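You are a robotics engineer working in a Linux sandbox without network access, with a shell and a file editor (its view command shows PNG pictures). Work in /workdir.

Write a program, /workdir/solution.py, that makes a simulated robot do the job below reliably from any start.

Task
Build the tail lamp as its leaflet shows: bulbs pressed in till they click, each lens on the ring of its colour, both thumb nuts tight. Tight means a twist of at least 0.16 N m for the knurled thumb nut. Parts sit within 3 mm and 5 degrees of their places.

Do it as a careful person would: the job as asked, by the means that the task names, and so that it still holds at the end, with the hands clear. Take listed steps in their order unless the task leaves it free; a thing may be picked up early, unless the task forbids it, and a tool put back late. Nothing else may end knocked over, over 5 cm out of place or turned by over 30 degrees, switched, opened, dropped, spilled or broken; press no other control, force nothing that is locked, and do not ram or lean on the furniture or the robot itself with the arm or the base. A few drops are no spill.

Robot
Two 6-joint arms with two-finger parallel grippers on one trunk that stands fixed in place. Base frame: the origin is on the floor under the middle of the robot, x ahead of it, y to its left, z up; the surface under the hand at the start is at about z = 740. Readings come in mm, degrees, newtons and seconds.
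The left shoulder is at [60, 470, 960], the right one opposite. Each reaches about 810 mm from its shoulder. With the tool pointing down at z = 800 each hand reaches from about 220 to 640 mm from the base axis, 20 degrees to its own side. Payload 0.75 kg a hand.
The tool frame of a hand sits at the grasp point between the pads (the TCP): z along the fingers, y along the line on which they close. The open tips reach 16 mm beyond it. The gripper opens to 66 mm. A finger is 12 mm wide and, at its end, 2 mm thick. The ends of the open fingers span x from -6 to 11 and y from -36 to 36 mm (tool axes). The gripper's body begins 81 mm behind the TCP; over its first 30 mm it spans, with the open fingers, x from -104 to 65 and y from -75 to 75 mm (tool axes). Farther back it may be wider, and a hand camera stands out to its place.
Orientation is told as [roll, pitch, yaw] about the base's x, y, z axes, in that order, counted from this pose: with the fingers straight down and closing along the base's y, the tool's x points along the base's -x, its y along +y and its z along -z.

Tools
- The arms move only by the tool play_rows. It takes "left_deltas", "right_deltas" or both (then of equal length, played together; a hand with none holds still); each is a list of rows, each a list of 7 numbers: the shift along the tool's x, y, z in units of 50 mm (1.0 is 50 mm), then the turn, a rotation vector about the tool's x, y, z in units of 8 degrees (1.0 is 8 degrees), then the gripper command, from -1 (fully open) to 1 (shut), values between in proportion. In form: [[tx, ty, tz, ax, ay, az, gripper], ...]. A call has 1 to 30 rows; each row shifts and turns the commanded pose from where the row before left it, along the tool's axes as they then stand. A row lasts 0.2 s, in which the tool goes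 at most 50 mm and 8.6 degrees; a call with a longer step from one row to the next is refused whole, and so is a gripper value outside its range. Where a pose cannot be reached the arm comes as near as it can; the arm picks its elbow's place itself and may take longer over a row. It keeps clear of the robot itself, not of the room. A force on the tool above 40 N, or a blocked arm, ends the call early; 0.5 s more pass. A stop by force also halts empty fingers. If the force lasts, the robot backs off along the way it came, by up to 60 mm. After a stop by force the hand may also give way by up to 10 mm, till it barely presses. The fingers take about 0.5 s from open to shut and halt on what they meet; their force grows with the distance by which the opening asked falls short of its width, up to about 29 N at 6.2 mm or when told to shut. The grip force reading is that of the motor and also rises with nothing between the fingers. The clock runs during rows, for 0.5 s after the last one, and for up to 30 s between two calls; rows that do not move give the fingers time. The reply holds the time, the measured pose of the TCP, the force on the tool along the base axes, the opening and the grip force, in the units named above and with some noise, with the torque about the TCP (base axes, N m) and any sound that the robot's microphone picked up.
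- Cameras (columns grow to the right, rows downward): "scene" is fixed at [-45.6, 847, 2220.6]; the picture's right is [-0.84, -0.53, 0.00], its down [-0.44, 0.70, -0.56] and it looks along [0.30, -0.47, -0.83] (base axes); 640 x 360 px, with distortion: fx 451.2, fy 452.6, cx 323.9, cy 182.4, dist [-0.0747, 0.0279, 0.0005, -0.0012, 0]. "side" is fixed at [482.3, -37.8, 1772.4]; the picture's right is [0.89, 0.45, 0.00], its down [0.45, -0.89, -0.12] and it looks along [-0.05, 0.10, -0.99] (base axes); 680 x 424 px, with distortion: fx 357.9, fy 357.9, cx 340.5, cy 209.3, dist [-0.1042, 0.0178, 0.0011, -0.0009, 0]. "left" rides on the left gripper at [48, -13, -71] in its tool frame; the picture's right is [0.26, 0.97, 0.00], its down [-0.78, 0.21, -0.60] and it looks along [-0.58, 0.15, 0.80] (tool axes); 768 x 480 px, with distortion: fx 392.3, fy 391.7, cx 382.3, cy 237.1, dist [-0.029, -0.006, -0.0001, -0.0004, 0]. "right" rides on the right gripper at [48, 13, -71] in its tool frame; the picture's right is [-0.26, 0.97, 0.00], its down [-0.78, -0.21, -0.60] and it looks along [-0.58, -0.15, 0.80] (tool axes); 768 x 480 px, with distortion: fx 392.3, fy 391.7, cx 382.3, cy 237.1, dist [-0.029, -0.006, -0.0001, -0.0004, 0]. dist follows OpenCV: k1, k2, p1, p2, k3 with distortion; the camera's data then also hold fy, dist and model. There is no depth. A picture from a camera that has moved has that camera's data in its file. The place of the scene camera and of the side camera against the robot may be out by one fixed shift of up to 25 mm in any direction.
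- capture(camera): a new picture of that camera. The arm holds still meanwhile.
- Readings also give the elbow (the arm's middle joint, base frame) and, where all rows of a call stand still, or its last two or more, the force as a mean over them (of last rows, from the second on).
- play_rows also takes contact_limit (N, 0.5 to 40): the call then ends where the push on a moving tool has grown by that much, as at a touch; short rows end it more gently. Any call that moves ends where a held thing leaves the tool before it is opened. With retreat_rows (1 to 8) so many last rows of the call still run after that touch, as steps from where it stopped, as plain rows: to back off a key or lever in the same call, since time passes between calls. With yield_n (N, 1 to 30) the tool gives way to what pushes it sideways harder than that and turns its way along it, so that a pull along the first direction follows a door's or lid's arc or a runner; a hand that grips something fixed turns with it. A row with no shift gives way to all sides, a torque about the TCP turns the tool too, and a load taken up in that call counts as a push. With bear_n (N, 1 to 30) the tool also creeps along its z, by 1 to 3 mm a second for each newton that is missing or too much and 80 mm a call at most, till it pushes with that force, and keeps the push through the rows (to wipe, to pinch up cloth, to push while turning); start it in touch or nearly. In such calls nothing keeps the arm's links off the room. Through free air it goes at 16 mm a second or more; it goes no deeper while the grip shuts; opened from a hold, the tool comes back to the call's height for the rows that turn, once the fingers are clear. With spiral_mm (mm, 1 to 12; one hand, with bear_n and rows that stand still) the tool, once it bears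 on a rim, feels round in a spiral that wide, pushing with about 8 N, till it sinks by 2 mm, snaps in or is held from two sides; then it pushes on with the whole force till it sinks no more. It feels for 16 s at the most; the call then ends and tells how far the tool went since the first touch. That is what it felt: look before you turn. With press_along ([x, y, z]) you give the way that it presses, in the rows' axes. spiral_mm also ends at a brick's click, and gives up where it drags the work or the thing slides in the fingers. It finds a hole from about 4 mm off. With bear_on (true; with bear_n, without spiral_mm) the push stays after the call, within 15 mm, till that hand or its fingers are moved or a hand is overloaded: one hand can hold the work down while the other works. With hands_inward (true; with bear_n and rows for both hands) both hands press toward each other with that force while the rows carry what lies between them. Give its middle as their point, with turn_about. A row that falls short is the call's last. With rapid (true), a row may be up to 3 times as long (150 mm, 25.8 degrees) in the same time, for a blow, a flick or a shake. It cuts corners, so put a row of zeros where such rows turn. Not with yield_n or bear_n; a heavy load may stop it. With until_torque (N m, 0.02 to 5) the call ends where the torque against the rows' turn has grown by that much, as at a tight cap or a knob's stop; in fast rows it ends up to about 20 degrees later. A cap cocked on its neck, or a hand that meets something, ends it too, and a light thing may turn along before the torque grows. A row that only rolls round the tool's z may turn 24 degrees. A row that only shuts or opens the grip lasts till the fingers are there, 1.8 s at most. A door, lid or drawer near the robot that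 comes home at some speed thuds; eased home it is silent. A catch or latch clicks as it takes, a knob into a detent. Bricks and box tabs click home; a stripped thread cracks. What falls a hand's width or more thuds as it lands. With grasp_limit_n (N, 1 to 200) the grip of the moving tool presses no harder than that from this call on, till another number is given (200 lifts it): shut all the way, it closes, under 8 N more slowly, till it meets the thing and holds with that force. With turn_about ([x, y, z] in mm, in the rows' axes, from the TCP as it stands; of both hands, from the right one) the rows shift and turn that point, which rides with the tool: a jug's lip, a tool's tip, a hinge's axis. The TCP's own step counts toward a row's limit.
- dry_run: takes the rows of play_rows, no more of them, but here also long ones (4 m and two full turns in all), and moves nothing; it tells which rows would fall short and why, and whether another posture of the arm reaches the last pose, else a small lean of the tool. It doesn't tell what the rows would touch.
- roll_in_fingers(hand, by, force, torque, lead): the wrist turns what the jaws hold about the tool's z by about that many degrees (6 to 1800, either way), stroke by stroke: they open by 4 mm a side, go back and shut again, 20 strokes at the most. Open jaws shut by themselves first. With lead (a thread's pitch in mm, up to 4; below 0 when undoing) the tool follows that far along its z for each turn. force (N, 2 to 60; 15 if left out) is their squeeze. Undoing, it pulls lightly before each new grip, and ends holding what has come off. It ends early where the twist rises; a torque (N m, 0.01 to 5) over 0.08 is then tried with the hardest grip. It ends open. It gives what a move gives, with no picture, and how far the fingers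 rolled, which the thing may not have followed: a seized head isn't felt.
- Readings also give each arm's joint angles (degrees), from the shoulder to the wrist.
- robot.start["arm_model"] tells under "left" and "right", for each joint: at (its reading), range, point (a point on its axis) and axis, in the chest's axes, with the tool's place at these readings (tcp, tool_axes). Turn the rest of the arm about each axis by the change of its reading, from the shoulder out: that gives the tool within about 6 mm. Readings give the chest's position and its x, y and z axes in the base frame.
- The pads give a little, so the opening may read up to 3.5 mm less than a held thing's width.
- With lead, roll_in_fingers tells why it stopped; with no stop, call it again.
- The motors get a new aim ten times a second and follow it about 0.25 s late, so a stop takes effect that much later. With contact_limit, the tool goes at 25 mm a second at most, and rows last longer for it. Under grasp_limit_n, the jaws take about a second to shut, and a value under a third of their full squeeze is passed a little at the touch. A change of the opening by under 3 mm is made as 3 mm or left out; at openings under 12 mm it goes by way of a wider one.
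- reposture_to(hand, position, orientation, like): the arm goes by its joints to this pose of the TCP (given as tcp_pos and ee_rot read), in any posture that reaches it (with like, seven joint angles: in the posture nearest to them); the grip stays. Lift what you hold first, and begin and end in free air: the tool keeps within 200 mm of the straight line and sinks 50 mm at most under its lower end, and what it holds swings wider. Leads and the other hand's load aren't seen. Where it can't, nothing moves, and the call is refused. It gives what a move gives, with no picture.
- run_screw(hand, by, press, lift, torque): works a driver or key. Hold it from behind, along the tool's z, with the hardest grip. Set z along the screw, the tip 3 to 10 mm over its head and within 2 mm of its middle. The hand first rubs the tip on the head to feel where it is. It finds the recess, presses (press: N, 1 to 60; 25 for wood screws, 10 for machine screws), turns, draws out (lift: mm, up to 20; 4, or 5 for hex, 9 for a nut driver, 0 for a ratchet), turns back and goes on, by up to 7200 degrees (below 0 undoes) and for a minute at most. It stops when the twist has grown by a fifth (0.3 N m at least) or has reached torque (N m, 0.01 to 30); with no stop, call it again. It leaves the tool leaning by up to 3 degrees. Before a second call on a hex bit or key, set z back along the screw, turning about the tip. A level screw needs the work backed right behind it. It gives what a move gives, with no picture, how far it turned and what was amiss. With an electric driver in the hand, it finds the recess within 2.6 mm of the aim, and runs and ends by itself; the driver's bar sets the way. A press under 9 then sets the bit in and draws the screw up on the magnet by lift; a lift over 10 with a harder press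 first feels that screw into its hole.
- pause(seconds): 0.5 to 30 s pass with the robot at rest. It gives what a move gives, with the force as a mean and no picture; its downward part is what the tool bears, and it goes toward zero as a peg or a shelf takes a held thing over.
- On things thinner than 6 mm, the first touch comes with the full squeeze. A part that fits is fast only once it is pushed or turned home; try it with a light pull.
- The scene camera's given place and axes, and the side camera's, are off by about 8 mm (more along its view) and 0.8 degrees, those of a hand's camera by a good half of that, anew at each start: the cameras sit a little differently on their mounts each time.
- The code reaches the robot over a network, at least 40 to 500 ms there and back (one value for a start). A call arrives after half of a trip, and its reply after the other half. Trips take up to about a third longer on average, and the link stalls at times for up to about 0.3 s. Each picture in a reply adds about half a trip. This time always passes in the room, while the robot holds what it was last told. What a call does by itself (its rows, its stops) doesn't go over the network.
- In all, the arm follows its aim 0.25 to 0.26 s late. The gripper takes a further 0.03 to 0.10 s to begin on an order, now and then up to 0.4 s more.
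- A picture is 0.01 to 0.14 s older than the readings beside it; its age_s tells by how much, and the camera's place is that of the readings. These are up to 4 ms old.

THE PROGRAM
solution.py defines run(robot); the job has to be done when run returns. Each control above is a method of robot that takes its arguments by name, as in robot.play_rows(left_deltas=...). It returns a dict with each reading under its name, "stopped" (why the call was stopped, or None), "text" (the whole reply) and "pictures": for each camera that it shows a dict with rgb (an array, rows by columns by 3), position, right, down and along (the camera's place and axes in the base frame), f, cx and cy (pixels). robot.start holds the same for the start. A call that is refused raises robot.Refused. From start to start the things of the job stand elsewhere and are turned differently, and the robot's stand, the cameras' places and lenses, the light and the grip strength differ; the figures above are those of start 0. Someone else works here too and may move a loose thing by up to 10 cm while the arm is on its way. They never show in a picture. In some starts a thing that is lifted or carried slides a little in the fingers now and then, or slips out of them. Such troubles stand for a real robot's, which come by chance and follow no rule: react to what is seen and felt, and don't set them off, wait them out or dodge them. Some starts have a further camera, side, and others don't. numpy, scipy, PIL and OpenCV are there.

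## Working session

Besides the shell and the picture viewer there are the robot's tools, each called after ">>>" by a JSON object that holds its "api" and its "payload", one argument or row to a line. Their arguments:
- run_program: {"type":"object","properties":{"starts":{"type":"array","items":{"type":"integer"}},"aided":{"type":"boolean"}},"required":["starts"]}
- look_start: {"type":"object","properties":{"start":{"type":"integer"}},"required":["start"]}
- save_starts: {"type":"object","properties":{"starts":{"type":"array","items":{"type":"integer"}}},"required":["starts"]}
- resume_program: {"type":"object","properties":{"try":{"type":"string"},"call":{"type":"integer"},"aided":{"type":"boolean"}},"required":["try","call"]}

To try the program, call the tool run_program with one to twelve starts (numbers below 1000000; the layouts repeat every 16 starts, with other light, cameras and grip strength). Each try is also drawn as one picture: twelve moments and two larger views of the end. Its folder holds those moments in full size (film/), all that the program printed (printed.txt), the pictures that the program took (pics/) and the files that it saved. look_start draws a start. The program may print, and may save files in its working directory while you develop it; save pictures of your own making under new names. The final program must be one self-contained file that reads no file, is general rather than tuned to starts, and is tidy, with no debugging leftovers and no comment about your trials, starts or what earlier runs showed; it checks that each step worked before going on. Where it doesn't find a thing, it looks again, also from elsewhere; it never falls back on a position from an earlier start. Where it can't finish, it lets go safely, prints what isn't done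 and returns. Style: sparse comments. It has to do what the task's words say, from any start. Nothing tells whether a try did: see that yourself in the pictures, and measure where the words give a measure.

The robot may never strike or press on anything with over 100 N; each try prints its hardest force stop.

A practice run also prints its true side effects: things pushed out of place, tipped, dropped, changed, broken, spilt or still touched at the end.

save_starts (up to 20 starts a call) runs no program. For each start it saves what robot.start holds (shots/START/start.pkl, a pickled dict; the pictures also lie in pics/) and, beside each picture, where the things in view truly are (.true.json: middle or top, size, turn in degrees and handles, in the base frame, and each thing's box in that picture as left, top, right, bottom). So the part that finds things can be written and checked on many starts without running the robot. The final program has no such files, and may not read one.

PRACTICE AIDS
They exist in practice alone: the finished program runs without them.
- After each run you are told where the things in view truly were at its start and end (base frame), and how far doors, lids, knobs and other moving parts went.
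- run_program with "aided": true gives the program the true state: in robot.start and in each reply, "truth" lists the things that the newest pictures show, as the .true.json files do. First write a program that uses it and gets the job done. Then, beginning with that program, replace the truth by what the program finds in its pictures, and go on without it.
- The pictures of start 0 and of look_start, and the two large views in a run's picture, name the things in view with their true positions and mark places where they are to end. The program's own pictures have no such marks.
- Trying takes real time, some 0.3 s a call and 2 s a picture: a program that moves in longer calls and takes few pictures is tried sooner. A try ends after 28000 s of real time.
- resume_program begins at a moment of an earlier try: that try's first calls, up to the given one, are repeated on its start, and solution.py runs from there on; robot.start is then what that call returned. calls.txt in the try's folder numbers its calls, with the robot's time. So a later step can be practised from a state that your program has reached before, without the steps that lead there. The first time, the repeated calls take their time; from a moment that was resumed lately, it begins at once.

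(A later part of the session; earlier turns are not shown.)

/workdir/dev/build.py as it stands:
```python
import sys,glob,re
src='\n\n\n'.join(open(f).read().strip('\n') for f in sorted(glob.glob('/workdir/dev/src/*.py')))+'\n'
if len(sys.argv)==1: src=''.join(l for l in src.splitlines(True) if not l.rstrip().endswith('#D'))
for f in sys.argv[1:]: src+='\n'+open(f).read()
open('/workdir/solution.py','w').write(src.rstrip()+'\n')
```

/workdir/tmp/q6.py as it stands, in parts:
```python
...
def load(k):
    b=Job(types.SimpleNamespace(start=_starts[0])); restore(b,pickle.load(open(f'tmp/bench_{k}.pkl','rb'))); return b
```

>>> {"api": "run_program", "payload": {
  "starts": [128,127,118,122,60,95,129,134,135,136,137,138],
  "aided": true
}}

```text
start 128: the program ran to its end; ended at 1528 s after 962 calls; force stops 0; side effects: none; picture: runs/050_start128/film.png
truly, at the start (base frame, mm): tail lamp housing middle [496.0, 61.0, 757.0], turned -92.0 degrees; lamp reflector middle [423.0, 276.0, 750.0], turned 88.0 degrees; orange lens middle [574.0, -297.0, 765.0], turned 123.0 degrees; lamp reflector middle [515.0, 296.0, 750.0], turned -14.0 degrees; red lens middle [330.0, -144.0, 765.0], turned 9.0 degrees; lamp reflector middle [603.0, 305.0, 750.0], turned 42.0 degrees; white lens middle [427.0, -238.0, 765.0], turned 146.0 degrees; chrome bezel middle [612.0, 57.0, 752.0], turned -92.0 degrees; wedge bulb middle [444.0, 404.0, 750.0], turned 142.0 degrees; wedge bulb middle [524.0, 369.0, 750.0], turned -45.0 degrees; wedge bulb middle [321.0, 137.0, 750.0], turned 105.0 degrees; knurled thumb nut middle [401.0, -114.0, 747.0], turned -56.0 degrees; knurled thumb nut middle [411.0, 27.0, 747.0], turned 27.0 degrees
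truly, at the end (base frame, mm): tail lamp housing middle [490.0, 64.0, 757.0], turned -99.0 degrees; lamp reflector middle [496.0, 63.0, 766.0], turned 37.0 degrees; orange lens middle [507.0, 133.0, 781.0], turned 132.0 degrees; lamp reflector middle [507.0, 134.0, 766.0], turned -33.0 degrees; red lens middle [496.0, 62.0, 781.0], turned 90.0 degrees; lamp reflector middle [485.0, -8.0, 766.0], turned 33.0 degrees; white lens middle [485.0, -8.0, 781.0], turned 103.0 degrees; chrome bezel middle [496.0, 63.0, 763.0], turned -99.0 degrees; wedge bulb middle [496.0, 63.0, 779.0], turned -98.0 degrees; wedge bulb middle [508.0, 134.0, 779.0], turned -98.0 degrees; wedge bulb middle [485.0, -8.0, 779.0], turned 81.0 degrees; knurled thumb nut middle [475.0, -71.0, 774.0], turned -90.0 degrees; knurled thumb nut middle [518.0, 197.0, 774.0], turned -77.0 degrees; wing nut middle [455.0, -628.0, 873.0], turned -92.0 degrees; dirty filter middle [492.0, -454.0, 762.0], turned -89.0 degrees; air cleaner lid middle [453.0, -688.0, 866.0], turned -92.0 degrees
truly, parts that move: blue kit box left side turns from 90 (shut) to 0 (open) degrees: 0 at the start, 0 to 0 on the way, 0 at the end
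== checkpoint end call 962 view 168 clock 1528.2
ALL DONE, troubles: 1
calls 962 pictures 168 clock 1528.2 real 3577 cpu 75

start 127: the program ran to its end; ended at 1249 s after 874 calls; force stops 0; side effects: none; picture: runs/050_start127/film.png
truly, at the start (base frame, mm): tail lamp housing middle [408.0, -25.0, 757.0], turned -93.0 degrees; lamp reflector middle [356.0, 198.0, 750.0], turned 29.0 degrees; orange lens middle [396.0, -227.0, 765.0], turned -91.0 degrees; lamp reflector middle [446.0, 275.0, 750.0], turned 101.0 degrees; red lens middle [296.0, -303.0, 765.0], turned 152.0 degrees; lamp reflector middle [546.0, 212.0, 750.0], turned -122.0 degrees; white lens middle [416.0, -366.0, 765.0], turned -33.0 degrees; chrome bezel middle [530.0, -40.0, 752.0], turned -93.0 degrees; wedge bulb middle [448.0, 191.0, 750.0], turned -169.0 degrees; wedge bulb middle [261.0, 145.0, 750.0], turned -136.0 degrees; wedge bulb middle [290.0, 295.0, 750.0], turned -158.0 degrees; knurled thumb nut middle [285.0, -60.0, 747.0], turned -115.0 degrees; knurled thumb nut middle [324.0, -230.0, 747.0], turned -156.0 degrees
truly, at the end (base frame, mm): tail lamp housing middle [408.0, -15.0, 757.0], turned -98.0 degrees; lamp reflector middle [406.0, -87.0, 766.0], turned 88.0 degrees; orange lens middle [425.0, 55.0, 781.0], turned -126.0 degrees; lamp reflector middle [416.0, -16.0, 766.0], turned 67.0 degrees; red lens middle [415.0, -16.0, 781.0], turned 59.0 degrees; lamp reflector middle [424.0, 55.0, 766.0], turned -142.0 degrees; white lens middle [405.0, -87.0, 781.0], turned -8.0 degrees; chrome bezel middle [415.0, -15.0, 763.0], turned -98.0 degrees; wedge bulb middle [405.0, -88.0, 779.0], turned 83.0 degrees; wedge bulb middle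 [415.0, -16.0, 779.0], turned 82.0 degrees; knurled thumb nut middle [433.0, 119.0, 774.0], turned 94.0 degrees; knurled thumb nut middle [397.0, -151.0, 774.0], turned 150.0 degrees; dirty filter middle [402.0, -549.0, 762.0], turned -90.0 degrees; wing nut middle [363.0, -722.0, 873.0], turned -93.0 degrees; kit box leaflet middle [641.0, -416.0, 873.0], turned 87.0 degrees; air cleaner lid middle [360.0, -782.0, 866.0], turned -93.0 degrees
truly, parts that move: blue kit box left lid wing turns from 90 (shut) to 0 (open) degrees: 0 at the start, 0 to 0 on the way, 0 at the end; blue kit box left back ear turns from 90 (shut) to 0 (open) degrees: 0 at the start, 0 to 0 on the way, 0 at the end
== checkpoint end call 874 view 157 clock 1248.5
ALL DONE, troubles: 1
calls 874 pictures 157 clock 1248.5 real 3696 cpu 63

start 118: the program ran to its end; ended at 1597 s after 965 calls; force stops 0; side effects: none; picture: runs/050_start118/film.png
truly, at the start (base frame, mm): tail lamp housing middle [491.0, 126.0, 757.0], turned -90.0 degrees; lamp reflector middle [334.0, 346.0, 750.0], turned 29.0 degrees; orange lens middle [375.0, -33.0, 765.0], turned 125.0 degrees; lamp reflector middle [508.0, 431.0, 750.0], turned 17.0 degrees; red lens middle [386.0, -174.0, 765.0], turned -84.0 degrees; lamp reflector middle [433.0, 343.0, 750.0], turned -104.0 degrees; white lens middle [485.0, -144.0, 765.0], turned 88.0 degrees; chrome bezel middle [612.0, 114.0, 752.0], turned -86.0 degrees; wedge bulb middle [555.0, 334.0, 750.0], turned -81.0 degrees; wedge bulb middle [413.0, 432.0, 750.0], turned 92.0 degrees; wedge bulb middle [324.0, 271.0, 750.0], turned -84.0 degrees; knurled thumb nut middle [491.0, 358.0, 747.0], turned 92.0 degrees; knurled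 thumb nut middle [440.0, -249.0, 747.0], turned -106.0 degrees; tail lamp leaflet middle [799.0, 248.0, 873.0], turned -93.0 degrees
truly, at the end (base frame, mm): tail lamp housing middle [494.0, 123.0, 757.0], turned -90.0 degrees; lamp reflector middle [501.0, 123.0, 766.0], turned 14.0 degrees; orange lens middle [502.0, 195.0, 781.0], turned 154.0 degrees; lamp reflector middle [502.0, 51.0, 766.0], turned -27.0 degrees; red lens middle [500.0, 124.0, 781.0], turned -54.0 degrees; lamp reflector middle [502.0, 195.0, 766.0], turned -118.0 degrees; white lens middle [502.0, 51.0, 781.0], turned 53.0 degrees; chrome bezel middle [501.0, 124.0, 763.0], turned -90.0 degrees; wedge bulb middle [501.0, 195.0, 779.0], turned -89.0 degrees; wedge bulb middle [501.0, 51.0, 779.0], turned -90.0 degrees; wedge bulb middle [501.0, 123.0, 779.0], turned -90.0 degrees; knurled thumb nut middle [502.0, 259.0, 774.0], turned -38.0 degrees; knurled thumb nut middle [501.0, -13.0, 774.0], turned -122.0 degrees; wing nut middle [529.0, -583.0, 873.0], turned -86.0 degrees; dirty filter middle [547.0, -406.0, 762.0], turned -83.0 degrees; air cleaner lid middle [533.0, -643.0, 866.0], turned -86.0 degrees
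== checkpoint end call 965 view 169 clock 1596.8
ALL DONE, troubles: 0
calls 965 pictures 169 clock 1596.8 real 4094 cpu 74

start 122: the program ran to its end; ended at 1167 s after 809 calls; force stops 0; side effects: none; picture: runs/050_start122/film.png
truly, at the start (base frame, mm): tail lamp housing middle [434.0, 15.0, 757.0], turned -89.0 degrees; lamp reflector middle [308.0, 381.0, 750.0], turned -30.0 degrees; orange lens middle [316.0, -347.0, 765.0], turned -20.0 degrees; lamp reflector middle [430.0, 331.0, 750.0], turned 14.0 degrees; red lens middle [324.0, -110.0, 765.0], turned 134.0 degrees; lamp reflector middle [552.0, 370.0, 750.0], turned -144.0 degrees; white lens middle [435.0, -283.0, 765.0], turned 77.0 degrees; chrome bezel middle [544.0, 54.0, 752.0], turned -89.0 degrees; wedge bulb middle [530.0, 262.0, 750.0], turned 27.0 degrees; wedge bulb middle [473.0, 243.0, 750.0], turned 92.0 degrees; wedge bulb middle [408.0, -179.0, 750.0], turned 146.0 degrees; knurled thumb nut middle [407.0, 248.0, 747.0], turned -162.0 degrees; knurled thumb nut middle [517.0, -213.0, 747.0], turned 66.0 degrees; tail lamp leaflet middle [751.0, 181.0, 873.0], turned -81.0 degrees
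truly, at the end (base frame, mm): tail lamp housing middle [433.0, 24.0, 757.0], turned -93.0 degrees; lamp reflector middle [444.0, 96.0, 766.0], turned -60.0 degrees; orange lens middle [444.0, 96.0, 781.0], turned -69.0 degrees; lamp reflector middle [441.0, 24.0, 766.0], turned 12.0 degrees; red lens middle [441.0, 24.0, 781.0], turned 130.0 degrees; lamp reflector middle [437.0, -48.0, 766.0], turned 125.0 degrees; white lens middle [438.0, -48.0, 781.0], turned 86.0 degrees; chrome bezel middle [440.0, 24.0, 763.0], turned -92.0 degrees; wedge bulb middle [437.0, -48.0, 779.0], turned 88.0 degrees; wedge bulb middle [440.0, 24.0, 779.0], turned 89.0 degrees; wedge bulb middle [443.0, 96.0, 779.0], turned -92.0 degrees; knurled thumb nut middle [446.0, 160.0, 774.0], turned 70.0 degrees; knurled thumb nut middle [434.0, -112.0, 774.0], turned 3.0 degrees; dirty filter middle [456.0, -463.0, 762.0], turned -86.0 degrees; wing nut middle [430.0, -639.0, 873.0], turned -89.0 degrees; air cleaner lid middle [432.0, -699.0, 866.0], turned -89.0 degrees
truly, parts that move: blue kit box left back ear turns from 90 (shut) to 0 (open) degrees: 0 at the start, 0 to 0 on the way, 0 at the end
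== checkpoint end call 809 view 150 clock 1167.0
ALL DONE, troubles: 0
calls 809 pictures 150 clock 1167.0 real 3286 cpu 57

start 60: the program ran to its end; ended at 1307 s after 896 calls; force stops 0; side effects: none; picture: runs/050_start60/film.png
truly, at the start (base frame, mm): tail lamp housing middle [465.0, -107.0, 757.0], turned -93.0 degrees; lamp reflector middle [517.0, 136.0, 750.0], turned 4.0 degrees; orange lens middle [403.0, -363.0, 765.0], turned 166.0 degrees; lamp reflector middle [426.0, 219.0, 750.0], turned 151.0 degrees; red lens middle [351.0, -216.0, 765.0], turned -160.0 degrees; lamp reflector middle [592.0, 81.0, 750.0], turned 173.0 degrees; white lens middle [533.0, -432.0, 765.0], turned 74.0 degrees; chrome bezel middle [587.0, -114.0, 752.0], turned -93.0 degrees; wedge bulb middle [506.0, 210.0, 750.0], turned 158.0 degrees; wedge bulb middle [318.0, 192.0, 750.0], turned -114.0 degrees; wedge bulb middle [391.0, 89.0, 750.0], turned 142.0 degrees; knurled thumb nut middle [305.0, -376.0, 747.0], turned 157.0 degrees; knurled thumb nut middle [480.0, -341.0, 747.0], turned 38.0 degrees; dirty filter middle [456.0, -622.0, 762.0], turned -90.0 degrees; kit box leaflet middle [696.0, -491.0, 873.0], turned 87.0 degrees
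truly, at the end (base frame, mm): tail lamp housing middle [466.0, -105.0, 757.0], turned -94.0 degrees; lamp reflector middle [468.0, -177.0, 766.0], turned 38.0 degrees; orange lens middle [478.0, -34.0, 781.0], turned 137.0 degrees; lamp reflector middle [473.0, -105.0, 766.0], turned 66.0 degrees; red lens middle [473.0, -106.0, 781.0], turned -162.0 degrees; lamp reflector middle [477.0, -34.0, 766.0], turned 159.0 degrees; white lens middle [469.0, -177.0, 781.0], turned 43.0 degrees; chrome bezel middle [473.0, -105.0, 763.0], turned -94.0 degrees; wedge bulb middle [478.0, -34.0, 779.0], turned 85.0 degrees; wedge bulb middle [469.0, -177.0, 779.0], turned 87.0 degrees; knurled thumb nut middle [464.0, -241.0, 774.0], turned 78.0 degrees; knurled thumb nut middle [482.0, 30.0, 774.0], turned -123.0 degrees; dirty filter middle [456.0, -622.0, 762.0], turned -90.0 degrees; wing nut middle [416.0, -795.0, 873.0], turned -93.0 degrees; kit box leaflet middle [696.0, -491.0, 873.0], turned 87.0 degrees
truly, parts that move: blue kit box left back ear turns from 90 (shut) to 0 (open) degrees: 0 at the start, 0 to 0 on the way, 0 at the end; blue kit box left lid wing turns from 90 (shut) to 0 (open) degrees: 0 at the start, 0 to 0 on the way, 0 at the end
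== checkpoint end call 896 view 156 clock 1306.8
ALL DONE, troubles: 0
calls 896 pictures 156 clock 1306.8 real 3286 cpu 61

start 95: the program ran to its end; ended at 1342 s after 977 calls; force stops 0; side effects: none; picture: runs/050_start95/film.png
truly, at the start (base frame, mm): tail lamp housing middle [408.0, -24.0, 757.0], turned -93.0 degrees; lamp reflector middle [356.0, 198.0, 750.0], turned 29.0 degrees; orange lens middle [396.0, -227.0, 765.0], turned -91.0 degrees; lamp reflector middle [446.0, 275.0, 750.0], turned 101.0 degrees; red lens middle [296.0, -303.0, 765.0], turned 152.0 degrees; lamp reflector middle [546.0, 212.0, 750.0], turned -122.0 degrees; white lens middle [416.0, -366.0, 765.0], turned -33.0 degrees; chrome bezel middle [530.0, -40.0, 752.0], turned -93.0 degrees; wedge bulb middle [448.0, 191.0, 750.0], turned -169.0 degrees; wedge bulb middle [261.0, 145.0, 750.0], turned -136.0 degrees; wedge bulb middle [290.0, 295.0, 750.0], turned -158.0 degrees; knurled thumb nut middle [285.0, -60.0, 747.0], turned -115.0 degrees; knurled thumb nut middle [324.0, -230.0, 747.0], turned -156.0 degrees; kit box leaflet middle [641.0, -416.0, 873.0], turned 87.0 degrees; dirty filter middle [403.0, -549.0, 762.0], turned -90.0 degrees
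truly, at the end (base frame, mm): tail lamp housing middle [408.0, -6.0, 757.0], turned -97.0 degrees; lamp reflector middle [415.0, -7.0, 766.0], turned -7.0 degrees; orange lens middle [424.0, 64.0, 781.0], turned -142.0 degrees; lamp reflector middle [406.0, -79.0, 766.0], turned 19.0 degrees; red lens middle [414.0, -7.0, 781.0], turned 61.0 degrees; lamp reflector middle [424.0, 64.0, 766.0], turned -147.0 degrees; white lens middle [406.0, -79.0, 781.0], turned -7.0 degrees; chrome bezel middle [415.0, -7.0, 763.0], turned -98.0 degrees; wedge bulb middle [424.0, 64.0, 779.0], turned 83.0 degrees; wedge bulb middle [406.0, -79.0, 779.0], turned 83.0 degrees; wedge bulb middle [415.0, -7.0, 779.0], turned 83.0 degrees; knurled thumb nut middle [432.0, 128.0, 774.0], turned 155.0 degrees; knurled thumb nut middle [397.0, -142.0, 774.0], turned 160.0 degrees; dirty filter middle [403.0, -549.0, 762.0], turned -90.0 degrees; wing nut middle [363.0, -722.0, 873.0], turned -93.0 degrees; kit box leaflet middle [641.0, -416.0, 873.0], turned 87.0 degrees
truly, parts that move: blue kit box left lid wing turns from 90 (shut) to 0 (open) degrees: 0 at the start, 0 to 0 on the way, 0 at the end; blue kit box left back ear turns from 90 (shut) to 0 (open) degrees: 0 at the start, 0 to 0 on the way, 0 at the end
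== checkpoint end call 977 view 162 clock 1341.9
ALL DONE, troubles: 1
calls 977 pictures 162 clock 1341.9 real 3265 cpu 102

start 129: the program ran to its end; ended at 1182 s after 870 calls; force stops 0; side effects: none; picture: runs/050_start129/film.png
truly, at the start (base frame, mm): tail lamp housing middle [477.0, -10.0, 757.0], turned -86.0 degrees; lamp reflector middle [330.0, 180.0, 750.0], turned 38.0 degrees; orange lens middle [560.0, -215.0, 765.0], turned -8.0 degrees; lamp reflector middle [582.0, 216.0, 750.0], turned -169.0 degrees; red lens middle [409.0, -250.0, 765.0], turned -6.0 degrees; lamp reflector middle [425.0, 240.0, 750.0], turned 116.0 degrees; white lens middle [331.0, -139.0, 765.0], turned -42.0 degrees; chrome bezel middle [582.0, 4.0, 752.0], turned -87.0 degrees; wedge bulb middle [442.0, 316.0, 750.0], turned -134.0 degrees; wedge bulb middle [363.0, -41.0, 750.0], turned -85.0 degrees; wedge bulb middle [384.0, -335.0, 750.0], turned -119.0 degrees; knurled thumb nut middle [332.0, -212.0, 747.0], turned 1.0 degrees; knurled thumb nut middle [314.0, -56.0, 747.0], turned 38.0 degrees
truly, at the end (base frame, mm): tail lamp housing middle [476.0, 0.0, 757.0], turned -92.0 degrees; lamp reflector middle [483.0, 0.0, 766.0], turned 94.0 degrees; orange lens middle [485.0, 71.0, 781.0], turned -11.0 degrees; lamp reflector middle [481.0, -72.0, 766.0], turned -158.0 degrees; red lens middle [483.0, 0.0, 781.0], turned -41.0 degrees; lamp reflector middle [485.0, 72.0, 766.0], turned 94.0 degrees; white lens middle [481.0, -72.0, 781.0], turned -47.0 degrees; chrome bezel middle [483.0, 0.0, 763.0], turned -92.0 degrees; wedge bulb middle [483.0, 0.0, 779.0], turned 86.0 degrees; wedge bulb middle [485.0, 72.0, 779.0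], turned -91.0 degrees; wedge bulb middle [481.0, -72.0, 779.0], turned 89.0 degrees; knurled thumb nut middle [479.0, -136.0, 774.0], turned -34.0 degrees; knurled thumb nut middle [487.0, 136.0, 774.0], turned -55.0 degrees; dirty filter middle [506.0, -515.0, 762.0], turned -84.0 degrees; wing nut middle [484.0, -691.0, 873.0], turned -87.0 degrees; air cleaner lid middle [487.0, -751.0, 866.0], turned -87.0 degrees
truly, parts that move: blue kit box left lid wing turns from 90 (shut) to 0 (open) degrees: 0 at the start, 0 to 0 on the way, 0 at the end
== checkpoint end call 870 view 150 clock 1181.8
ALL DONE, troubles: 0
calls 870 pictures 150 clock 1181.8 real 3116 cpu 56

start 134: the program ran to its end; ended at 1427 s after 965 calls; force stops 0; side effects: none; picture: runs/050_start134/film.png
truly, at the start (base frame, mm): tail lamp housing middle [491.0, 126.0, 757.0], turned -90.0 degrees; lamp reflector middle [334.0, 346.0, 750.0], turned 29.0 degrees; orange lens middle [375.0, -33.0, 765.0], turned 125.0 degrees; lamp reflector middle [508.0, 431.0, 750.0], turned 17.0 degrees; red lens middle [386.0, -174.0, 765.0], turned -84.0 degrees; lamp reflector middle [433.0, 343.0, 750.0], turned -104.0 degrees; white lens middle [485.0, -144.0, 765.0], turned 88.0 degrees; chrome bezel middle [612.0, 114.0, 752.0], turned -86.0 degrees; wedge bulb middle [555.0, 334.0, 750.0], turned -81.0 degrees; wedge bulb middle [413.0, 432.0, 750.0], turned 92.0 degrees; wedge bulb middle [324.0, 271.0, 750.0], turned -84.0 degrees; knurled thumb nut middle [491.0, 358.0, 747.0], turned 92.0 degrees; knurled thumb nut middle [440.0, -249.0, 747.0], turned -106.0 degrees
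truly, at the end (base frame, mm): tail lamp housing middle [495.0, 123.0, 757.0], turned -89.0 degrees; lamp reflector middle [501.0, 123.0, 766.0], turned 15.0 degrees; orange lens middle [501.0, 195.0, 781.0], turned 154.0 degrees; lamp reflector middle [503.0, 52.0, 766.0], turned -27.0 degrees; red lens middle [502.0, 123.0, 781.0], turned -55.0 degrees; lamp reflector middle [501.0, 195.0, 766.0], turned -117.0 degrees; white lens middle [503.0, 52.0, 781.0], turned 56.0 degrees; chrome bezel middle [501.0, 124.0, 763.0], turned -89.0 degrees; wedge bulb middle [501.0, 195.0, 779.0], turned -89.0 degrees; wedge bulb middle [503.0, 51.0, 779.0], turned -90.0 degrees; wedge bulb middle [502.0, 123.0, 779.0], turned -89.0 degrees; knurled thumb nut middle [500.0, 259.0, 774.0], turned -39.0 degrees; knurled thumb nut middle [504.0, -13.0, 774.0], turned -85.0 degrees; wing nut middle [529.0, -583.0, 873.0], turned -86.0 degrees; dirty filter middle [547.0, -406.0, 762.0], turned -83.0 degrees; air cleaner lid middle [533.0, -643.0, 866.0], turned -86.0 degrees
== checkpoint end call 965 view 169 clock 1427.3
ALL DONE, troubles: 0
calls 965 pictures 169 clock 1427.3 real 3754 cpu 74

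start 135: the program ran to its end; ended at 1094 s after 795 calls; force stops 0; side effects: none; picture: runs/050_start135/film.png
truly, at the start (base frame, mm): tail lamp housing middle [415.0, 25.0, 757.0], turned -82.0 degrees; lamp reflector middle [274.0, 45.0, 750.0], turned -147.0 degrees; orange lens middle [326.0, -245.0, 765.0], turned 41.0 degrees; lamp reflector middle [228.0, 348.0, 750.0], turned 176.0 degrees; red lens middle [295.0, -131.0, 765.0], turned -148.0 degrees; lamp reflector middle [364.0, 309.0, 750.0], turned 174.0 degrees; white lens middle [508.0, -210.0, 765.0], turned 158.0 degrees; chrome bezel middle [513.0, 150.0, 752.0], turned -84.0 degrees; wedge bulb middle [438.0, 347.0, 750.0], turned 141.0 degrees; wedge bulb middle [313.0, -51.0, 750.0], turned -134.0 degrees; wedge bulb middle [378.0, 218.0, 750.0], turned -40.0 degrees; knurled thumb nut middle [372.0, 386.0, 747.0], turned 78.0 degrees; knurled thumb nut middle [254.0, -58.0, 747.0], turned -116.0 degrees; dirty filter middle [469.0, -373.0, 762.0], turned -81.0 degrees; kit box leaflet middle [683.0, -204.0, 873.0], turned 96.0 degrees; tail lamp leaflet middle [723.0, 275.0, 873.0], turned -90.0 degrees
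truly, at the end (base frame, mm): tail lamp housing middle [415.0, 27.0, 757.0], turned -84.0 degrees; lamp reflector middle [422.0, 28.0, 766.0], turned -133.0 degrees; orange lens middle [415.0, 100.0, 781.0], turned -4.0 degrees; lamp reflector middle [430.0, -44.0, 766.0], turned -111.0 degrees; red lens middle [422.0, 28.0, 781.0], turned 164.0 degrees; lamp reflector middle [414.0, 100.0, 766.0], turned 162.0 degrees; white lens middle [430.0, -43.0, 781.0], turned 171.0 degrees; chrome bezel middle [422.0, 29.0, 763.0], turned -84.0 degrees; wedge bulb middle [430.0, -43.0, 779.0], turned 96.0 degrees; wedge bulb middle [414.0, 100.0, 779.0], turned -83.0 degrees; wedge bulb middle [422.0, 28.0, 779.0], turned 97.0 degrees; knurled thumb nut middle [407.0, 163.0, 774.0], turned -66.0 degrees; knurled thumb nut middle [437.0, -107.0, 774.0], turned -171.0 degrees; wing nut middle [458.0, -550.0, 873.0], turned -84.0 degrees; dirty filter middle [469.0, -373.0, 762.0], turned -81.0 degrees; air cleaner lid middle [464.0, -610.0, 866.0], turned -84.0 degrees
truly, parts that move: blue kit box left lid wing turns from 90 (shut) to 0 (open) degrees: 0 at the start, 0 to 0 on the way, 0 at the end; blue kit box left side turns from 90 (shut) to 0 (open) degrees: 0 at the start, 0 to 0 on the way, 0 at the end; blue kit box left back ear turns from 90 (shut) to 0 (open) degrees: 0 at the start, 0 to 0 on the way, 0 at the end
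== checkpoint end call 795 view 142 clock 1093.9
ALL DONE, troubles: 0
calls 795 pictures 142 clock 1093.9 real 2947 cpu 56

start 136: the program ran to its end; ended at 1373 s after 925 calls; force stops 0; side effects: none; picture: runs/050_start136/film.png
truly, at the start (base frame, mm): tail lamp housing middle [422.0, -55.0, 757.0], turned -91.0 degrees; lamp reflector middle [260.0, 202.0, 750.0], turned -117.0 degrees; orange lens middle [500.0, -296.0, 765.0], turned -71.0 degrees; lamp reflector middle [355.0, 208.0, 750.0], turned 49.0 degrees; red lens middle [260.0, -211.0, 765.0], turned -121.0 degrees; lamp reflector middle [454.0, 255.0, 750.0], turned -45.0 degrees; white lens middle [465.0, -422.0, 765.0], turned -106.0 degrees; chrome bezel middle [524.0, -63.0, 752.0], turned -90.0 degrees; wedge bulb middle [453.0, 138.0, 750.0], turned 144.0 degrees; wedge bulb middle [366.0, -334.0, 750.0], turned 111.0 degrees; wedge bulb middle [301.0, -86.0, 750.0], turned -48.0 degrees; knurled thumb nut middle [374.0, -262.0, 747.0], turned -46.0 degrees; knurled thumb nut middle [315.0, 124.0, 747.0], turned 168.0 degrees; kit box leaflet middle [653.0, -434.0, 873.0], turned 90.0 degrees; dirty filter middle [421.0, -577.0, 762.0], turned -87.0 degrees; tail lamp leaflet middle [726.0, 83.0, 873.0], turned -93.0 degrees
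truly, at the end (base frame, mm): tail lamp housing middle [425.0, -47.0, 757.0], turned -95.0 degrees; lamp reflector middle [432.0, -48.0, 766.0], turned -62.0 degrees; orange lens middle [438.0, 23.0, 781.0], turned -17.0 degrees; lamp reflector middle [425.0, -119.0, 766.0], turned 88.0 degrees; red lens middle [432.0, -47.0, 781.0], turned -127.0 degrees; lamp reflector middle [438.0, 24.0, 766.0], turned -61.0 degrees; white lens middle [425.0, -120.0, 781.0], turned -81.0 degrees; chrome bezel middle [431.0, -48.0, 763.0], turned -95.0 degrees; wedge bulb middle [432.0, -48.0, 779.0], turned 85.0 degrees; wedge bulb middle [439.0, 24.0, 779.0], turned -96.0 degrees; wedge bulb middle [425.0, -119.0, 779.0], turned 84.0 degrees; knurled thumb nut middle [419.0, -183.0, 774.0], turned -105.0 degrees; knurled thumb nut middle [445.0, 88.0, 774.0], turned 97.0 degrees; dirty filter middle [421.0, -577.0, 762.0], turned -87.0 degrees; wing nut middle [390.0, -752.0, 873.0], turned -90.0 degrees; kit box leaflet middle [653.0, -434.0, 873.0], turned 90.0 degrees
truly, parts that move: blue kit box left lid wing turns from 90 (shut) to 0 (open) degrees: 0 at the start, 0 to 0 on the way, 0 at the end; blue kit box left back ear turns from 90 (shut) to 0 (open) degrees: 0 at the start, 0 to 0 on the way, 0 at the end
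== checkpoint end call 925 view 166 clock 1372.6
ALL DONE, troubles: 0
calls 925 pictures 166 clock 1372.6 real 3539 cpu 69

start 137: the program ran to its end; ended at 1271 s after 840 calls; force stops 0; side effects: none; picture: runs/050_start137/film.png
truly, at the start (base frame, mm): tail lamp housing middle [399.0, -6.0, 757.0], turned -89.0 degrees; lamp reflector middle [268.0, 192.0, 750.0], turned -93.0 degrees; orange lens middle [439.0, -234.0, 765.0], turned -99.0 degrees; lamp reflector middle [347.0, 248.0, 750.0], turned -60.0 degrees; red lens middle [410.0, -375.0, 765.0], turned 9.0 degrees; lamp reflector middle [493.0, 219.0, 750.0], turned 56.0 degrees; white lens middle [313.0, -296.0, 765.0], turned -82.0 degrees; chrome bezel middle [521.0, -3.0, 752.0], turned -89.0 degrees; wedge bulb middle [428.0, 275.0, 750.0], turned 101.0 degrees; wedge bulb middle [242.0, -181.0, 750.0], turned 114.0 degrees; wedge bulb middle [255.0, 284.0, 750.0], turned 160.0 degrees; knurled thumb nut middle [305.0, -70.0, 747.0], turned 25.0 degrees; knurled thumb nut middle [238.0, -18.0, 747.0], turned 172.0 degrees; kit box leaflet middle [660.0, -370.0, 873.0], turned 91.0 degrees; dirty filter middle [432.0, -520.0, 762.0], turned -86.0 degrees; tail lamp leaflet middle [698.0, 126.0, 873.0], turned -81.0 degrees
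truly, at the end (base frame, mm): tail lamp housing middle [398.0, 7.0, 757.0], turned -92.0 degrees; lamp reflector middle [405.0, 7.0, 766.0], turned -111.0 degrees; orange lens middle [408.0, 78.0, 781.0], turned -27.0 degrees; lamp reflector middle [402.0, -65.0, 766.0], turned -2.0 degrees; red lens middle [405.0, 7.0, 781.0], turned 95.0 degrees; lamp reflector middle [408.0, 79.0, 766.0], turned 40.0 degrees; white lens middle [402.0, -66.0, 781.0], turned -69.0 degrees; chrome bezel middle [406.0, 7.0, 763.0], turned -92.0 degrees; wedge bulb middle [408.0, 78.0, 779.0], turned -92.0 degrees; wedge bulb middle [405.0, 6.0, 779.0], turned -92.0 degrees; wedge bulb middle [402.0, -66.0, 779.0], turned 89.0 degrees; knurled thumb nut middle [410.0, 142.0, 774.0], turned -89.0 degrees; knurled thumb nut middle [399.0, -130.0, 774.0], turned 150.0 degrees; dirty filter middle [432.0, -520.0, 762.0], turned -86.0 degrees; wing nut middle [405.0, -696.0, 873.0], turned -89.0 degrees; air cleaner lid middle [406.0, -756.0, 866.0], turned -89.0 degrees
truly, parts that move: blue kit box left back ear turns from 90 (shut) to 0 (open) degrees: 0 at the start, 0 to 0 on the way, 0 at the end; blue kit box left lid wing turns from 90 (shut) to 0 (open) degrees: 0 at the start, 0 to 0 on the way, 0 at the end
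== checkpoint end call 840 view 147 clock 1270.5
ALL DONE, troubles: 0
calls 840 pictures 147 clock 1270.5 real 3382 cpu 56

start 138: the program ran to its end; ended at 1142 s after 838 calls; force stops 0; side effects: none; picture: runs/050_start138/film.png
truly, at the start (base frame, mm): tail lamp housing middle [434.0, 15.0, 757.0], turned -89.0 degrees; lamp reflector middle [308.0, 381.0, 750.0], turned -30.0 degrees; orange lens middle [316.0, -347.0, 765.0], turned -20.0 degrees; lamp reflector middle [430.0, 331.0, 750.0], turned 14.0 degrees; red lens middle [324.0, -110.0, 765.0], turned 134.0 degrees; lamp reflector middle [552.0, 370.0, 750.0], turned -144.0 degrees; white lens middle [435.0, -283.0, 765.0], turned 77.0 degrees; chrome bezel middle [544.0, 54.0, 752.0], turned -89.0 degrees; wedge bulb middle [530.0, 262.0, 750.0], turned 27.0 degrees; wedge bulb middle [473.0, 243.0, 750.0], turned 92.0 degrees; wedge bulb middle [408.0, -179.0, 750.0], turned 146.0 degrees; knurled thumb nut middle [407.0, 248.0, 747.0], turned -162.0 degrees; knurled thumb nut middle [517.0, -213.0, 747.0], turned 66.0 degrees
truly, at the end (base frame, mm): tail lamp housing middle [435.0, 17.0, 757.0], turned -90.0 degrees; lamp reflector middle [443.0, -54.0, 766.0], turned -133.0 degrees; orange lens middle [443.0, 89.0, 781.0], turned -80.0 degrees; lamp reflector middle [443.0, 17.0, 766.0], turned -32.0 degrees; red lens middle [442.0, 17.0, 781.0], turned 178.0 degrees; lamp reflector middle [442.0, 89.0, 766.0], turned -177.0 degrees; white lens middle [444.0, -55.0, 781.0], turned 89.0 degrees; chrome bezel middle [443.0, 18.0, 763.0], turned -90.0 degrees; wedge bulb middle [443.0, -55.0, 779.0], turned 90.0 degrees; wedge bulb middle [442.0,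 17.0, 779.0], turned 91.0 degrees; wedge bulb middle [442.0, 89.0, 779.0], turned -89.0 degrees; knurled thumb nut middle [442.0, 153.0, 774.0], turned 70.0 degrees; knurled thumb nut middle [443.0, -119.0, 774.0], turned 7.0 degrees; dirty filter middle [456.0, -463.0, 762.0], turned -86.0 degrees; wing nut middle [430.0, -639.0, 873.0], turned -89.0 degrees; air cleaner lid middle [432.0, -699.0, 866.0], turned -89.0 degrees
truly, parts that move: blue kit box left front ear turns from 90 (shut) to 0 (open) degrees: -0 at the start, -0 to -0 on the way, -0 at the end
== checkpoint end call 838 view 148 clock 1141.9
ALL DONE, troubles: 1
calls 838 pictures 148 clock 1141.9 real 3066 cpu 50
```

```bash
cd /workdir && grep -H "^!!" runs/050_*/out.txt; python tmp/nt3.py 050
```

```text
runs/050_start127/out.txt:!! trouble: the reflector is not where it was
runs/050_start128/out.txt:!! trouble: the nut is not where it was
runs/050_start138/out.txt:!! trouble: the nut was not gripped
runs/050_start95/out.txt:!! trouble: the orange lens did not go in
118 l ±17 bad0 first -1963: -18[.12!] 140[.48] 149[.34] 150[.48] 151[.31] 151[.48] 152[.28] 152[.48] 153[.25!] 154[ti]
118 r ±11 bad0 first -1956: -12[.48] 10[.34] 38[.48] 44[.31] 60[.48] 78[.28] 82[.48] 89[.25] 92[.48] 98[.22!] 99[ti]
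122 l ±14 bad0 first -1966: -15[.12!] 119[.48] 140[.34] 142[.48] 142[.31] 144[.48] 144[.28] 146[.48] 146[.25] 148[.48] 148[.22!] 148[ti]
122 r ±13 bad0 first -1961: -20[.48] 13[.34] 46[.48] 56[.31] 64[.48] 71[.28!] 75[ti]
127 l ±19 bad0 first -2000: -56[.12!] 138[.48] 152[.34] 154[.48] 154[.31] 154[.48] 156[.28] 156[.48] 156[.25!] 158[ti]
127 r ±17 bad0 first -1964: -18[.12!] 32[.48] 46[.34] 56[.48] 66[.31] 66[.48] 72[.28] 74[.48] 76[.25] 76[.48] 78[.22!] 78[ti]
128 l ±18 bad0 first -1962: -18[.12!] 138[.48] 152[.34] 154[.48] 154[.31] 154[.48] 154[.28] 156[.48] 156[.25!] 154[ti]
128 r ±4 bad0 first -1976: -40[.48] -4[.34] 20[.48] 32[.31] 40[.48] 58[.28] 60[.48] 60[.25!] 62[ti]
129 l ±16 bad0 first -1964: -16[.12!] 118[.48] 134[.34] 134[.48] 134[.31] 136[.48] 136[.28!] 138[ti]
129 r ±12 bad0 first -1968: -39[.48] -13[.34] 12[.48] 39[.31] 53[.48] 65[.28] 67[.48] 69[.25!] 69[ti]
134 l ±17 bad0 first -1960: -18[.12!] 140[.48] 152[.34] 154[.48] 154[.31] 156[.48] 158[.28] 158[.48] 160[.25!] 160[ti]
134 r ±10 bad0 first -1951: -22[.12!] 19[.48] 44[.34] 53[.48] 68[.31!] 70[ti]
135 l ±15 bad0 first -1965: -16[.12!] 129[.48] 138[.34] 139[.48] 142[.31] 144[.48] 144[.28!] 144[ti]
135 r ±16 bad0 first -1964: -17[.12!] 18[.48] 46[.34] 55[.48] 75[.31] 77[.48] 80[.28!] 82[ti]
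136 l ±16 bad0 first -1964: -16[.12!] 122[.48] 136[.34] 138[.48] 138[.31] 140[.48] 140[.28] 140[.48] 140[.25!] 142[ti]
136 r ±18 bad0 first -1962: -22[.12!] 24[.48] 58[.34] 64[.48] 76[.31] 78[.48] 86[.28] 89[.48] 95[.25!] 97[ti]
137 l ±14 bad0 first -1966: -15[.12!] 136[.48] 158[.34] 160[.48] 159[.31] 161[.48] 161[.28] 162[.48] 161[.25] 162[.48] 161[.22!] 161[ti]
137 r ±17 bad0 first -1964: -18[.12!] 32[.48] 62[.34!] 66[ti]
138 l ±11 bad0 first -1956: -28[.12!] 132[.48] 148[.34] 150[.48] 154[.31!] 152[ti]
138 r ±13 bad0 first -1963: -89[.12!] -14[.48] 13[.34] 34[.48] 61[.31] 62[.48] 74[.28!] 74[ti]
t60 l ±17 bad0 first -1964: -18[.12!] 104[.48] 128[.34] 130[.48] 136[.31] 138[.48] 140[.28!] 140[ti]
t60 r ±15 bad0 first -1966: -16[.12!] 52[.48] 66[.34] 74[.48] 86[.31] 86[.48] 90[.28!] 90[ti]
t95 l ±13 bad0 first -1967: -14[.12!] 123[.48] 137[.34] 137[.48] 137[.31!] 138[ti]
t95 r ±10 bad0 first -1970: -44[.48] -10[.34] 12[.48] 38[.31!] 58[ti]
```

```bash
cd /workdir && cp -r dev/src tmp/src_050 && grep -B22 -A8 "^!!" runs/050_start95/out.txt | cut -c1-170; echo ======; grep -B12 -A6 "^!!" runs/050_start138/out.txt | cut -c1-170; python dev/build.py; grep -n "print\|#D\|open(\|truth" solution.py; wc -l solution.py; python -m pyflakes solution.py 2>&1 | head
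```

```text
   refit [0.93]   in hand 0.93 [-0.03 -0.09 -0.01 -0.31  0.26 -0.06]
   refit [0.03, 0.07, 0.28, 0.28]   lamp 0.28 [30.57 20.9  -3.14 -0.15  0.35  4.84]
   entry [ 0.52  0.13 -1.87] [-2.4 -2.8 -0.1]
   dip [ 0.36 -0.11  1.18] [-2.2 -3.1  5.1]
   down [ 2.56  2.65 20.92  0.76 -0.48 -0.36] [1.4 1.2 6.5]
   down [ 2.66  2.82 20.91  0.86 -0.35 -0.34] [-0.5 -0.1  6.9]
  view 89 c434 r look_at_load insert
   refit [0.93]   in hand 0.92 [-0.15 -0.6   0.15 -1.76  0.47 -0.1 ]
   refit [0.1, 0.12, 0.29, 0.25]   lamp 0.29 [12.28 28.22  2.49  0.18  0.1   6.74]
   entry [ 0.32 -0.43 -2.97] [ 1.1  2.3 -1.5]
   dip [-0.12  0.09  0.89] [-0.5  0.3  2.6]
   dip [0.31 0.64 0.59] [-2.5 -3.8  5.6]
   down [ 1.05  1.77 20.47  0.74  0.01 -0.46] [-0.2 -0.6  6.4]
   down [ 1.1   2.35 20.56  0.72 -0.37 -0.3 ] [-3.4 -3.7  8.6]
  view 90 c444 r look_at_load insert
   refit [0.93]   in hand 0.92 [-0.02 -0.07 -0.33 -0.92  0.15 -0.06]
   refit [0.07, 0.25, 0.28, 0.26]   lamp 0.28 [11.14 23.59  1.03  0.09  0.1   5.47]
   entry [-0.04 -0.15 -2.4 ] [0.3 0.  0.2]
   dip [0.96 0.44 0.22] [-2.8 -4.3  2.6]
   dip [1.68 1.56 0.2 ] [ 0.6 -1.3  3. ]
   dip [1.97 2.21 0.19] [1.8 0.6 4.5]
   down [ 2.07  3.21 20.07  0.85 -0.14 -0.57] [1.3 0.9 7.8]
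!! trouble: the orange lens did not go in
  view 91 c458 r look_at_load put_down
   refit [0.94]   in hand 0.94 [ 0.3   1.57 -0.46  2.22 -0.28  0.1 ]
   down [ 0.32  2.3   3.54  0.4   0.08 -0.04] [-0.1  0.2  0.3]
   down [ 0.8   2.37  2.19  0.16 -0.12  0.41] [-2.9  0.5  7.1]
  view 92 c466 r find_lamp attempt
   refit [0.9]   lamp 0.9 [-3.26  8.82  0.23  0.   -0.02 -1.41]
   plans [(4.7, 1.0)]
   right lean 20 yaw 56
======
   grasp error [ 0.39 -0.43  0.89 -0.03  0.44 -0.36] [ 3.3  3.8 -0.9]
   width 21.5 [2.49 2.81 1.7 ]
   stroke False 0.12 326 21.5 0.04 34.4 [ 3.72  0.   18.1 ] 32.5 33.0
  view 129 c661 r stroke tighten_nut
   refit [0.71, 0.8]   nut 0.8 [ 0.15 -1.11 -0.12]
   grasp error [ 0.81  0.32 -0.06  0.07 -0.26  0.18] [ 3.7  4.3 -1.1]
   width 20.0 [-0.8  -0.54 -0.24]
   stroke False 0.12 326 18.3 0.03 33.9 [ 5.61 -0.   18.43] 31.6 32.3
  view 130 c669 r stroke tighten_nut
   refit [0.33, 0.8]   nut 0.8 [-1.13  7.14 -0.11]
   grasp error [-0.3   0.22 -0.42 -0.7  -0.76  0.37] [ 3.7  2.9 -1. ]
   width 0.0 [ 3.03  2.22 -0.73]
!! trouble: the nut was not gripped
  view 131 c689 l find_lamp attempt
   refit [0.91]   lamp 0.91 [-10.73   4.51   0.05  -0.     0.    -7.  ]
  view 132 c693 l straddle tighten_nut
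   refit [0.91]   lamp 0.91 [-0.06 -0.13  0.16  0.01  0.01 -0.06]
   grasp error [ 0.6  -0.52  0.8  -0.19 -0.09 -0.17] [-2.4  2.   1.7]
  view 133 c698 r stroke tighten_nut
1979:        print(f"Stopped: {trouble}. Not done: {', '.join(step[0] for step in steps)}.")
1982 solution.py
python3.13: No module named pyflakes
```

```bash
cd /workdir && grep -B52 "^!!" runs/050_start95/out.txt | head -32 | cut -c1-170; python - <<'EOF'
import pickle,numpy as np
D=pickle.load(open('runs/050_start95/log.pkl','rb')); V=D['views']
for i in range(82,95):
    v=V[i]; h=[t for t in (v['truth'] or []) if 'housing' in t['name']]
    print(i,v['side'],v['tag'][:2],h and (h[0]['centre'],h[0]['yaw']),np.round(v['housing'][:3,3],1))
EOF
grep -n "def insert" -A48 dev/src/7*.py | cut -d- -f3- | cut -c1-190; grep -n "def locate_lamp" -A26 dev/src/*.py | cut -d- -f3- | cut -c1-190
```

```text
  view 84 c379 r look_at_load insert
   refit [0.83, 0.86]   in hand 0.86 [-0.1  -0.82  0.05 -2.95  0.76  0.04]
   refit [0.03, 0.23, 0.2, 0.27]   lamp 0.27 [37.54 34.51 -1.2   0.12 -0.21  7.27]
   entry [ 0.46 -0.03 -2.61] [ 0.7  1.  -1.4]
   dip [0.33 0.82 0.22] [0.7 0.  1.2]
   dip [0.41 1.16 0.01] [-2.1 -2.1  5.4]
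   down [ 1.49  2.19 20.08  0.54 -0.35 -0.48] [0.5 0.3 7.2]
  view 85 c391 r look_at_load insert
   refit [0.91]   in hand 0.91 [-0.28 -0.37  0.08 -0.9   0.3  -0.06]
   refit [0.03, 0.38, 0.42, 0.28]   lamp 0.42 [-1.66  7.95 -0.91 -0.18 -0.11  0.55]
   entry [ 0.09  0.49 -4.32] [-2.3 -2.8 -0.2]
   dip [-0.27  1.19 -0.07] [-2.4 -3.4  5.4]
   down [ 1.44  3.31 20.27  0.68 -0.09 -0.17] [0.1 1.  8.5]
  view 86 c399 r look_at_load insert
   refit [0.93]   in hand 0.93 [-0.15 -0.11  0.05 -0.29  0.26 -0.04]
   refit [0.05, 0.05, 0.28, 0.22]   lamp 0.28 [14.38 28.52  2.26  0.08  0.05  3.8 ]
   entry [-0.09 -0.5  -3.08] [ 2.   3.1 -0.6]
   dip [0.15 0.61 1.19] [-2.2 -2.4  4.8]
   dip [0.38 1.02 1.09] [-2.6 -3.9  8.9]
   down [ 1.2   2.52 20.85  0.86 -0.32 -0.11] [1.3 0.2 5.1]
   down [ 1.42  2.77 20.85  0.94 -0.37 -0.01] [-0.1 -1.   8.4]
  view 87 c411 r look_at_load insert
   refit [0.94]   in hand 0.94 [-0.06 -0.36  0.03 -1.01  0.46 -0.08]
   refit [0.05, 0.17, 0.3, 0.33]   lamp 0.33 [18.26 25.48 -1.   -0.37  0.45 10.59]
   entry [ 0.17 -0.42 -2.56] [ 0.   1.9 -0.5]
   dip [1.16 1.28 0.77] [ 0.7 -0.1  0.9]
   dip [1.33 1.74 0.26] [-3.3 -4.6  4.8]
   dip [1.39 2.08 0.26] [-1.5 -1.8  5.7]
   down [ 2.56  3.6  20.12  1.24 -0.2  -0.47] [ 0.1 -0.7 10.5]
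  view 88 c425 r look_at_load insert
   refit [0.93]   in hand 0.93 [-0.03 -0.09 -0.01 -0.31  0.26 -0.06]
   refit [0.03, 0.07, 0.28, 0.28]   lamp 0.28 [30.57 20.9  -3.14 -0.15  0.35  4.84]
82 right ['look_at_load', 'insert'] ([409.0, -24.0, 757.0], -93.0) [410.4 -38.6 740. ]
83 right ['look_at_load', 'insert'] ([409.0, -24.0, 757.0], -93.0) [410.4 -38.6 740. ]
84 right ['look_at_load', 'insert'] ([409.0, -24.0, 757.0], -94.0) [410.4 -38.6 740. ]
85 right ['look_at_load', 'insert'] ([409.0, -24.0, 757.0], -94.0) [410.4 -38.6 740. ]
86 right ['look_at_load', 'insert'] ([409.0, -24.0, 757.0], -94.0) [410.4 -38.6 740. ]
87 right ['look_at_load', 'insert'] ([409.0, -24.0, 757.0], -94.0) [410.4 -38.6 740. ]
88 right ['look_at_load', 'insert'] ([409.0, -24.0, 757.0], -94.0) [410.4 -38.6 740. ]
89 right ['look_at_load', 'insert'] ([409.0, -24.0, 757.0], -94.0) [410.4 -38.6 740. ]
90 right ['look_at_load', 'insert'] ([410.0, -24.0, 757.0], -94.0) [410.4 -38.6 740. ]
91 right ['look_at_load', 'put_down'] ([410.0, -24.0, 757.0], -94.0) [410.4 -38.6 740. ]
92 right ['find_lamp', 'attempt'] ([410.0, -24.0, 757.0], -94.0) [410.4 -38.6 740. ]
93 right ['take', 'fit_round'] ([410.0, -24.0, 757.0], -94.0) [407.7 -29.6 740. ]
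94 right ['take', 'fit_round'] ([410.0, -24.0, 757.0], -94.0) [407.7 -29.6 740. ]
dev/src/75_worker.py:176:    def insert(self, arm, target, place):
        """Brings the load down to a place on the housing; returns its seat, turned as the load is."""
        kind, entry = arm.load.kind, ENTRY[arm.load.kind]
        yaw = heading((inverse(self.housing) @ target @ arm.held)[:3, 0])
        seat = aim = flat_pose(place, 180 * round(yaw / 180) if kind == "bulb" else yaw)

        def goal(height):
            if kind == "nut":
                return pose(apply(self.housing, aim[:3, 3] + height * Z) - target[:3, :3] @ arm.held[:3, 3], target[:3, :3])
            return shifted(self.housing @ aim, height * Z) @ inverse(arm.held)
        self.approach(arm, place, target[:3, :3])
        arm.move(goal(70 - 15 * (kind == "nut")))
        if kind == "nut":
            self.locate_lamp(self.look_at_load(arm))
        for attempt in range(13):
            arm.move(goal(entry + 11), speed=15)
            self.locate_lamp(self.look_at_load(arm))
            if attempt > 1:
                aim = shifted(seat, (0.7 + 0.12 * attempt) * rot(137.5 * attempt * Z)[0])
            self.enter(arm, goal(entry))
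            if kind == "nut" or self.lower(arm, goal(0)) < (6.5 if kind == "bulb" else 5):
                return seat
        raise Trouble(f"the {arm.load} did not go in")

    def watch_bezel(self, helper, arm):
        """Measures with the other hand's camera how the bezel hangs from its tab, about which it may tilt."""
        view, pivot, options = helper.look(), arm.tool @ pose([PAD, 0, 7]), []
        for tilt in sorted(range(-30, 50, 2), key=abs):
            guess = turned(arm.carried, tilt * pivot[:3, 1], pivot[:3, 3])
            if angle(view.eye - guess[:3, 3], guess[:3, 2]) < 80 and best(options)[0] < 0.75:
                options.append(fit_shape(view, SHAPES["bezel"], guess, pivot, [3, 3, 3, 1, 3, 1], (4, 2.5, 1.6, 1.2, 0.8))[::-1])
        share, found = best(options)
        print("   watch", round(share, 2), len(options), untwist(inverse(pivot) @ found @ inverse(arm.carried) @ pivot), apply(found, [STUD * Y, -STUD * Y])[:, 2] - TABLE)  #D
        if share < 0.65:
            raise Trouble("the bezel was not seen in the other hand")
        arm.held = inverse(arm.tool) @ found

    def hoist_bezel(self, arm, target):
        """Lifts the bezel until its free end is above the lenses too, and brings it over the lamp."""
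        helper = self.other(arm)
        helper.opening = 56
        if not self.locate_lamp(self.look_from(helper, self.drawn_in(helper, backed(self.tab_grasp(helper), 110)))):
            raise Trouble("the housing was not seen")
        helper.move(self.drawn_in(helper, backed(shifted(self.tab_grasp(helper), 70 * Z), 130)))
        for _ in range(5):
            self.watch_bezel(helper, arm)
            lack = TABLE + 98 - apply(arm.carried, [STUD * Y, -STUD * Y])[:, 2].min()
            if lack < 8:
                target = self.housing @ target
dev/src/75_worker.py:93:    def locate_lamp(self, view, guess=None):
        """Corrects the housing's pose from a view, if that shows it well."""
        guess = self.housing if guess is None else guess
        share, found = refit(view, self.lamp, guess, guess, [4, 4, 0.7, 0.1, 0.1, 1.5], (2.5, 1.6, 1.2, 0.8, 0.6), 0.75)
        print("   lamp", round(share, 2), untwist(inverse(self.housing) @ found))  #D
        if share > 0.62:
            self.housing = flat_pose([*found[:2, 3], TABLE], heading(found[:3, 0]))
        return share > 0.62

    def find_lamp(self, arm):
        """Looks for the housing from higher up, also where it may have been moved to."""
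        for yaw, distance in ((35, 320), (60, 350), (10, 300)):
            for tool in itertools.islice(self.viewpoints(arm, apply(self.housing, Z * PLATE), distance, 100, [yaw]), 1):
                self.travel(arm, tool)
                view = self.look_at_load(arm) if arm.load else arm.look()
                guess = search_outline(view, self.frame, stadium(114.8, 40.9, 0), 75, lambda x, y: np.hypot(x, y) < 160)
                if self.locate_lamp(view, guess) or self.locate_lamp(view):
                    return
        raise Trouble("the housing was not found")

    def pass_over(self, giver, held):
        """Hands a bulb that is held by its wedge to the other hand, which takes it by the dome."""
        taker, bulb = self.other(giver), giver.load
        place, held = self.meeting(giver, held)
        self.travel(giver, place @ inverse(giver.held))
        if giver.held[0, 2] > 0:
            self.look_at_load(giver)
```

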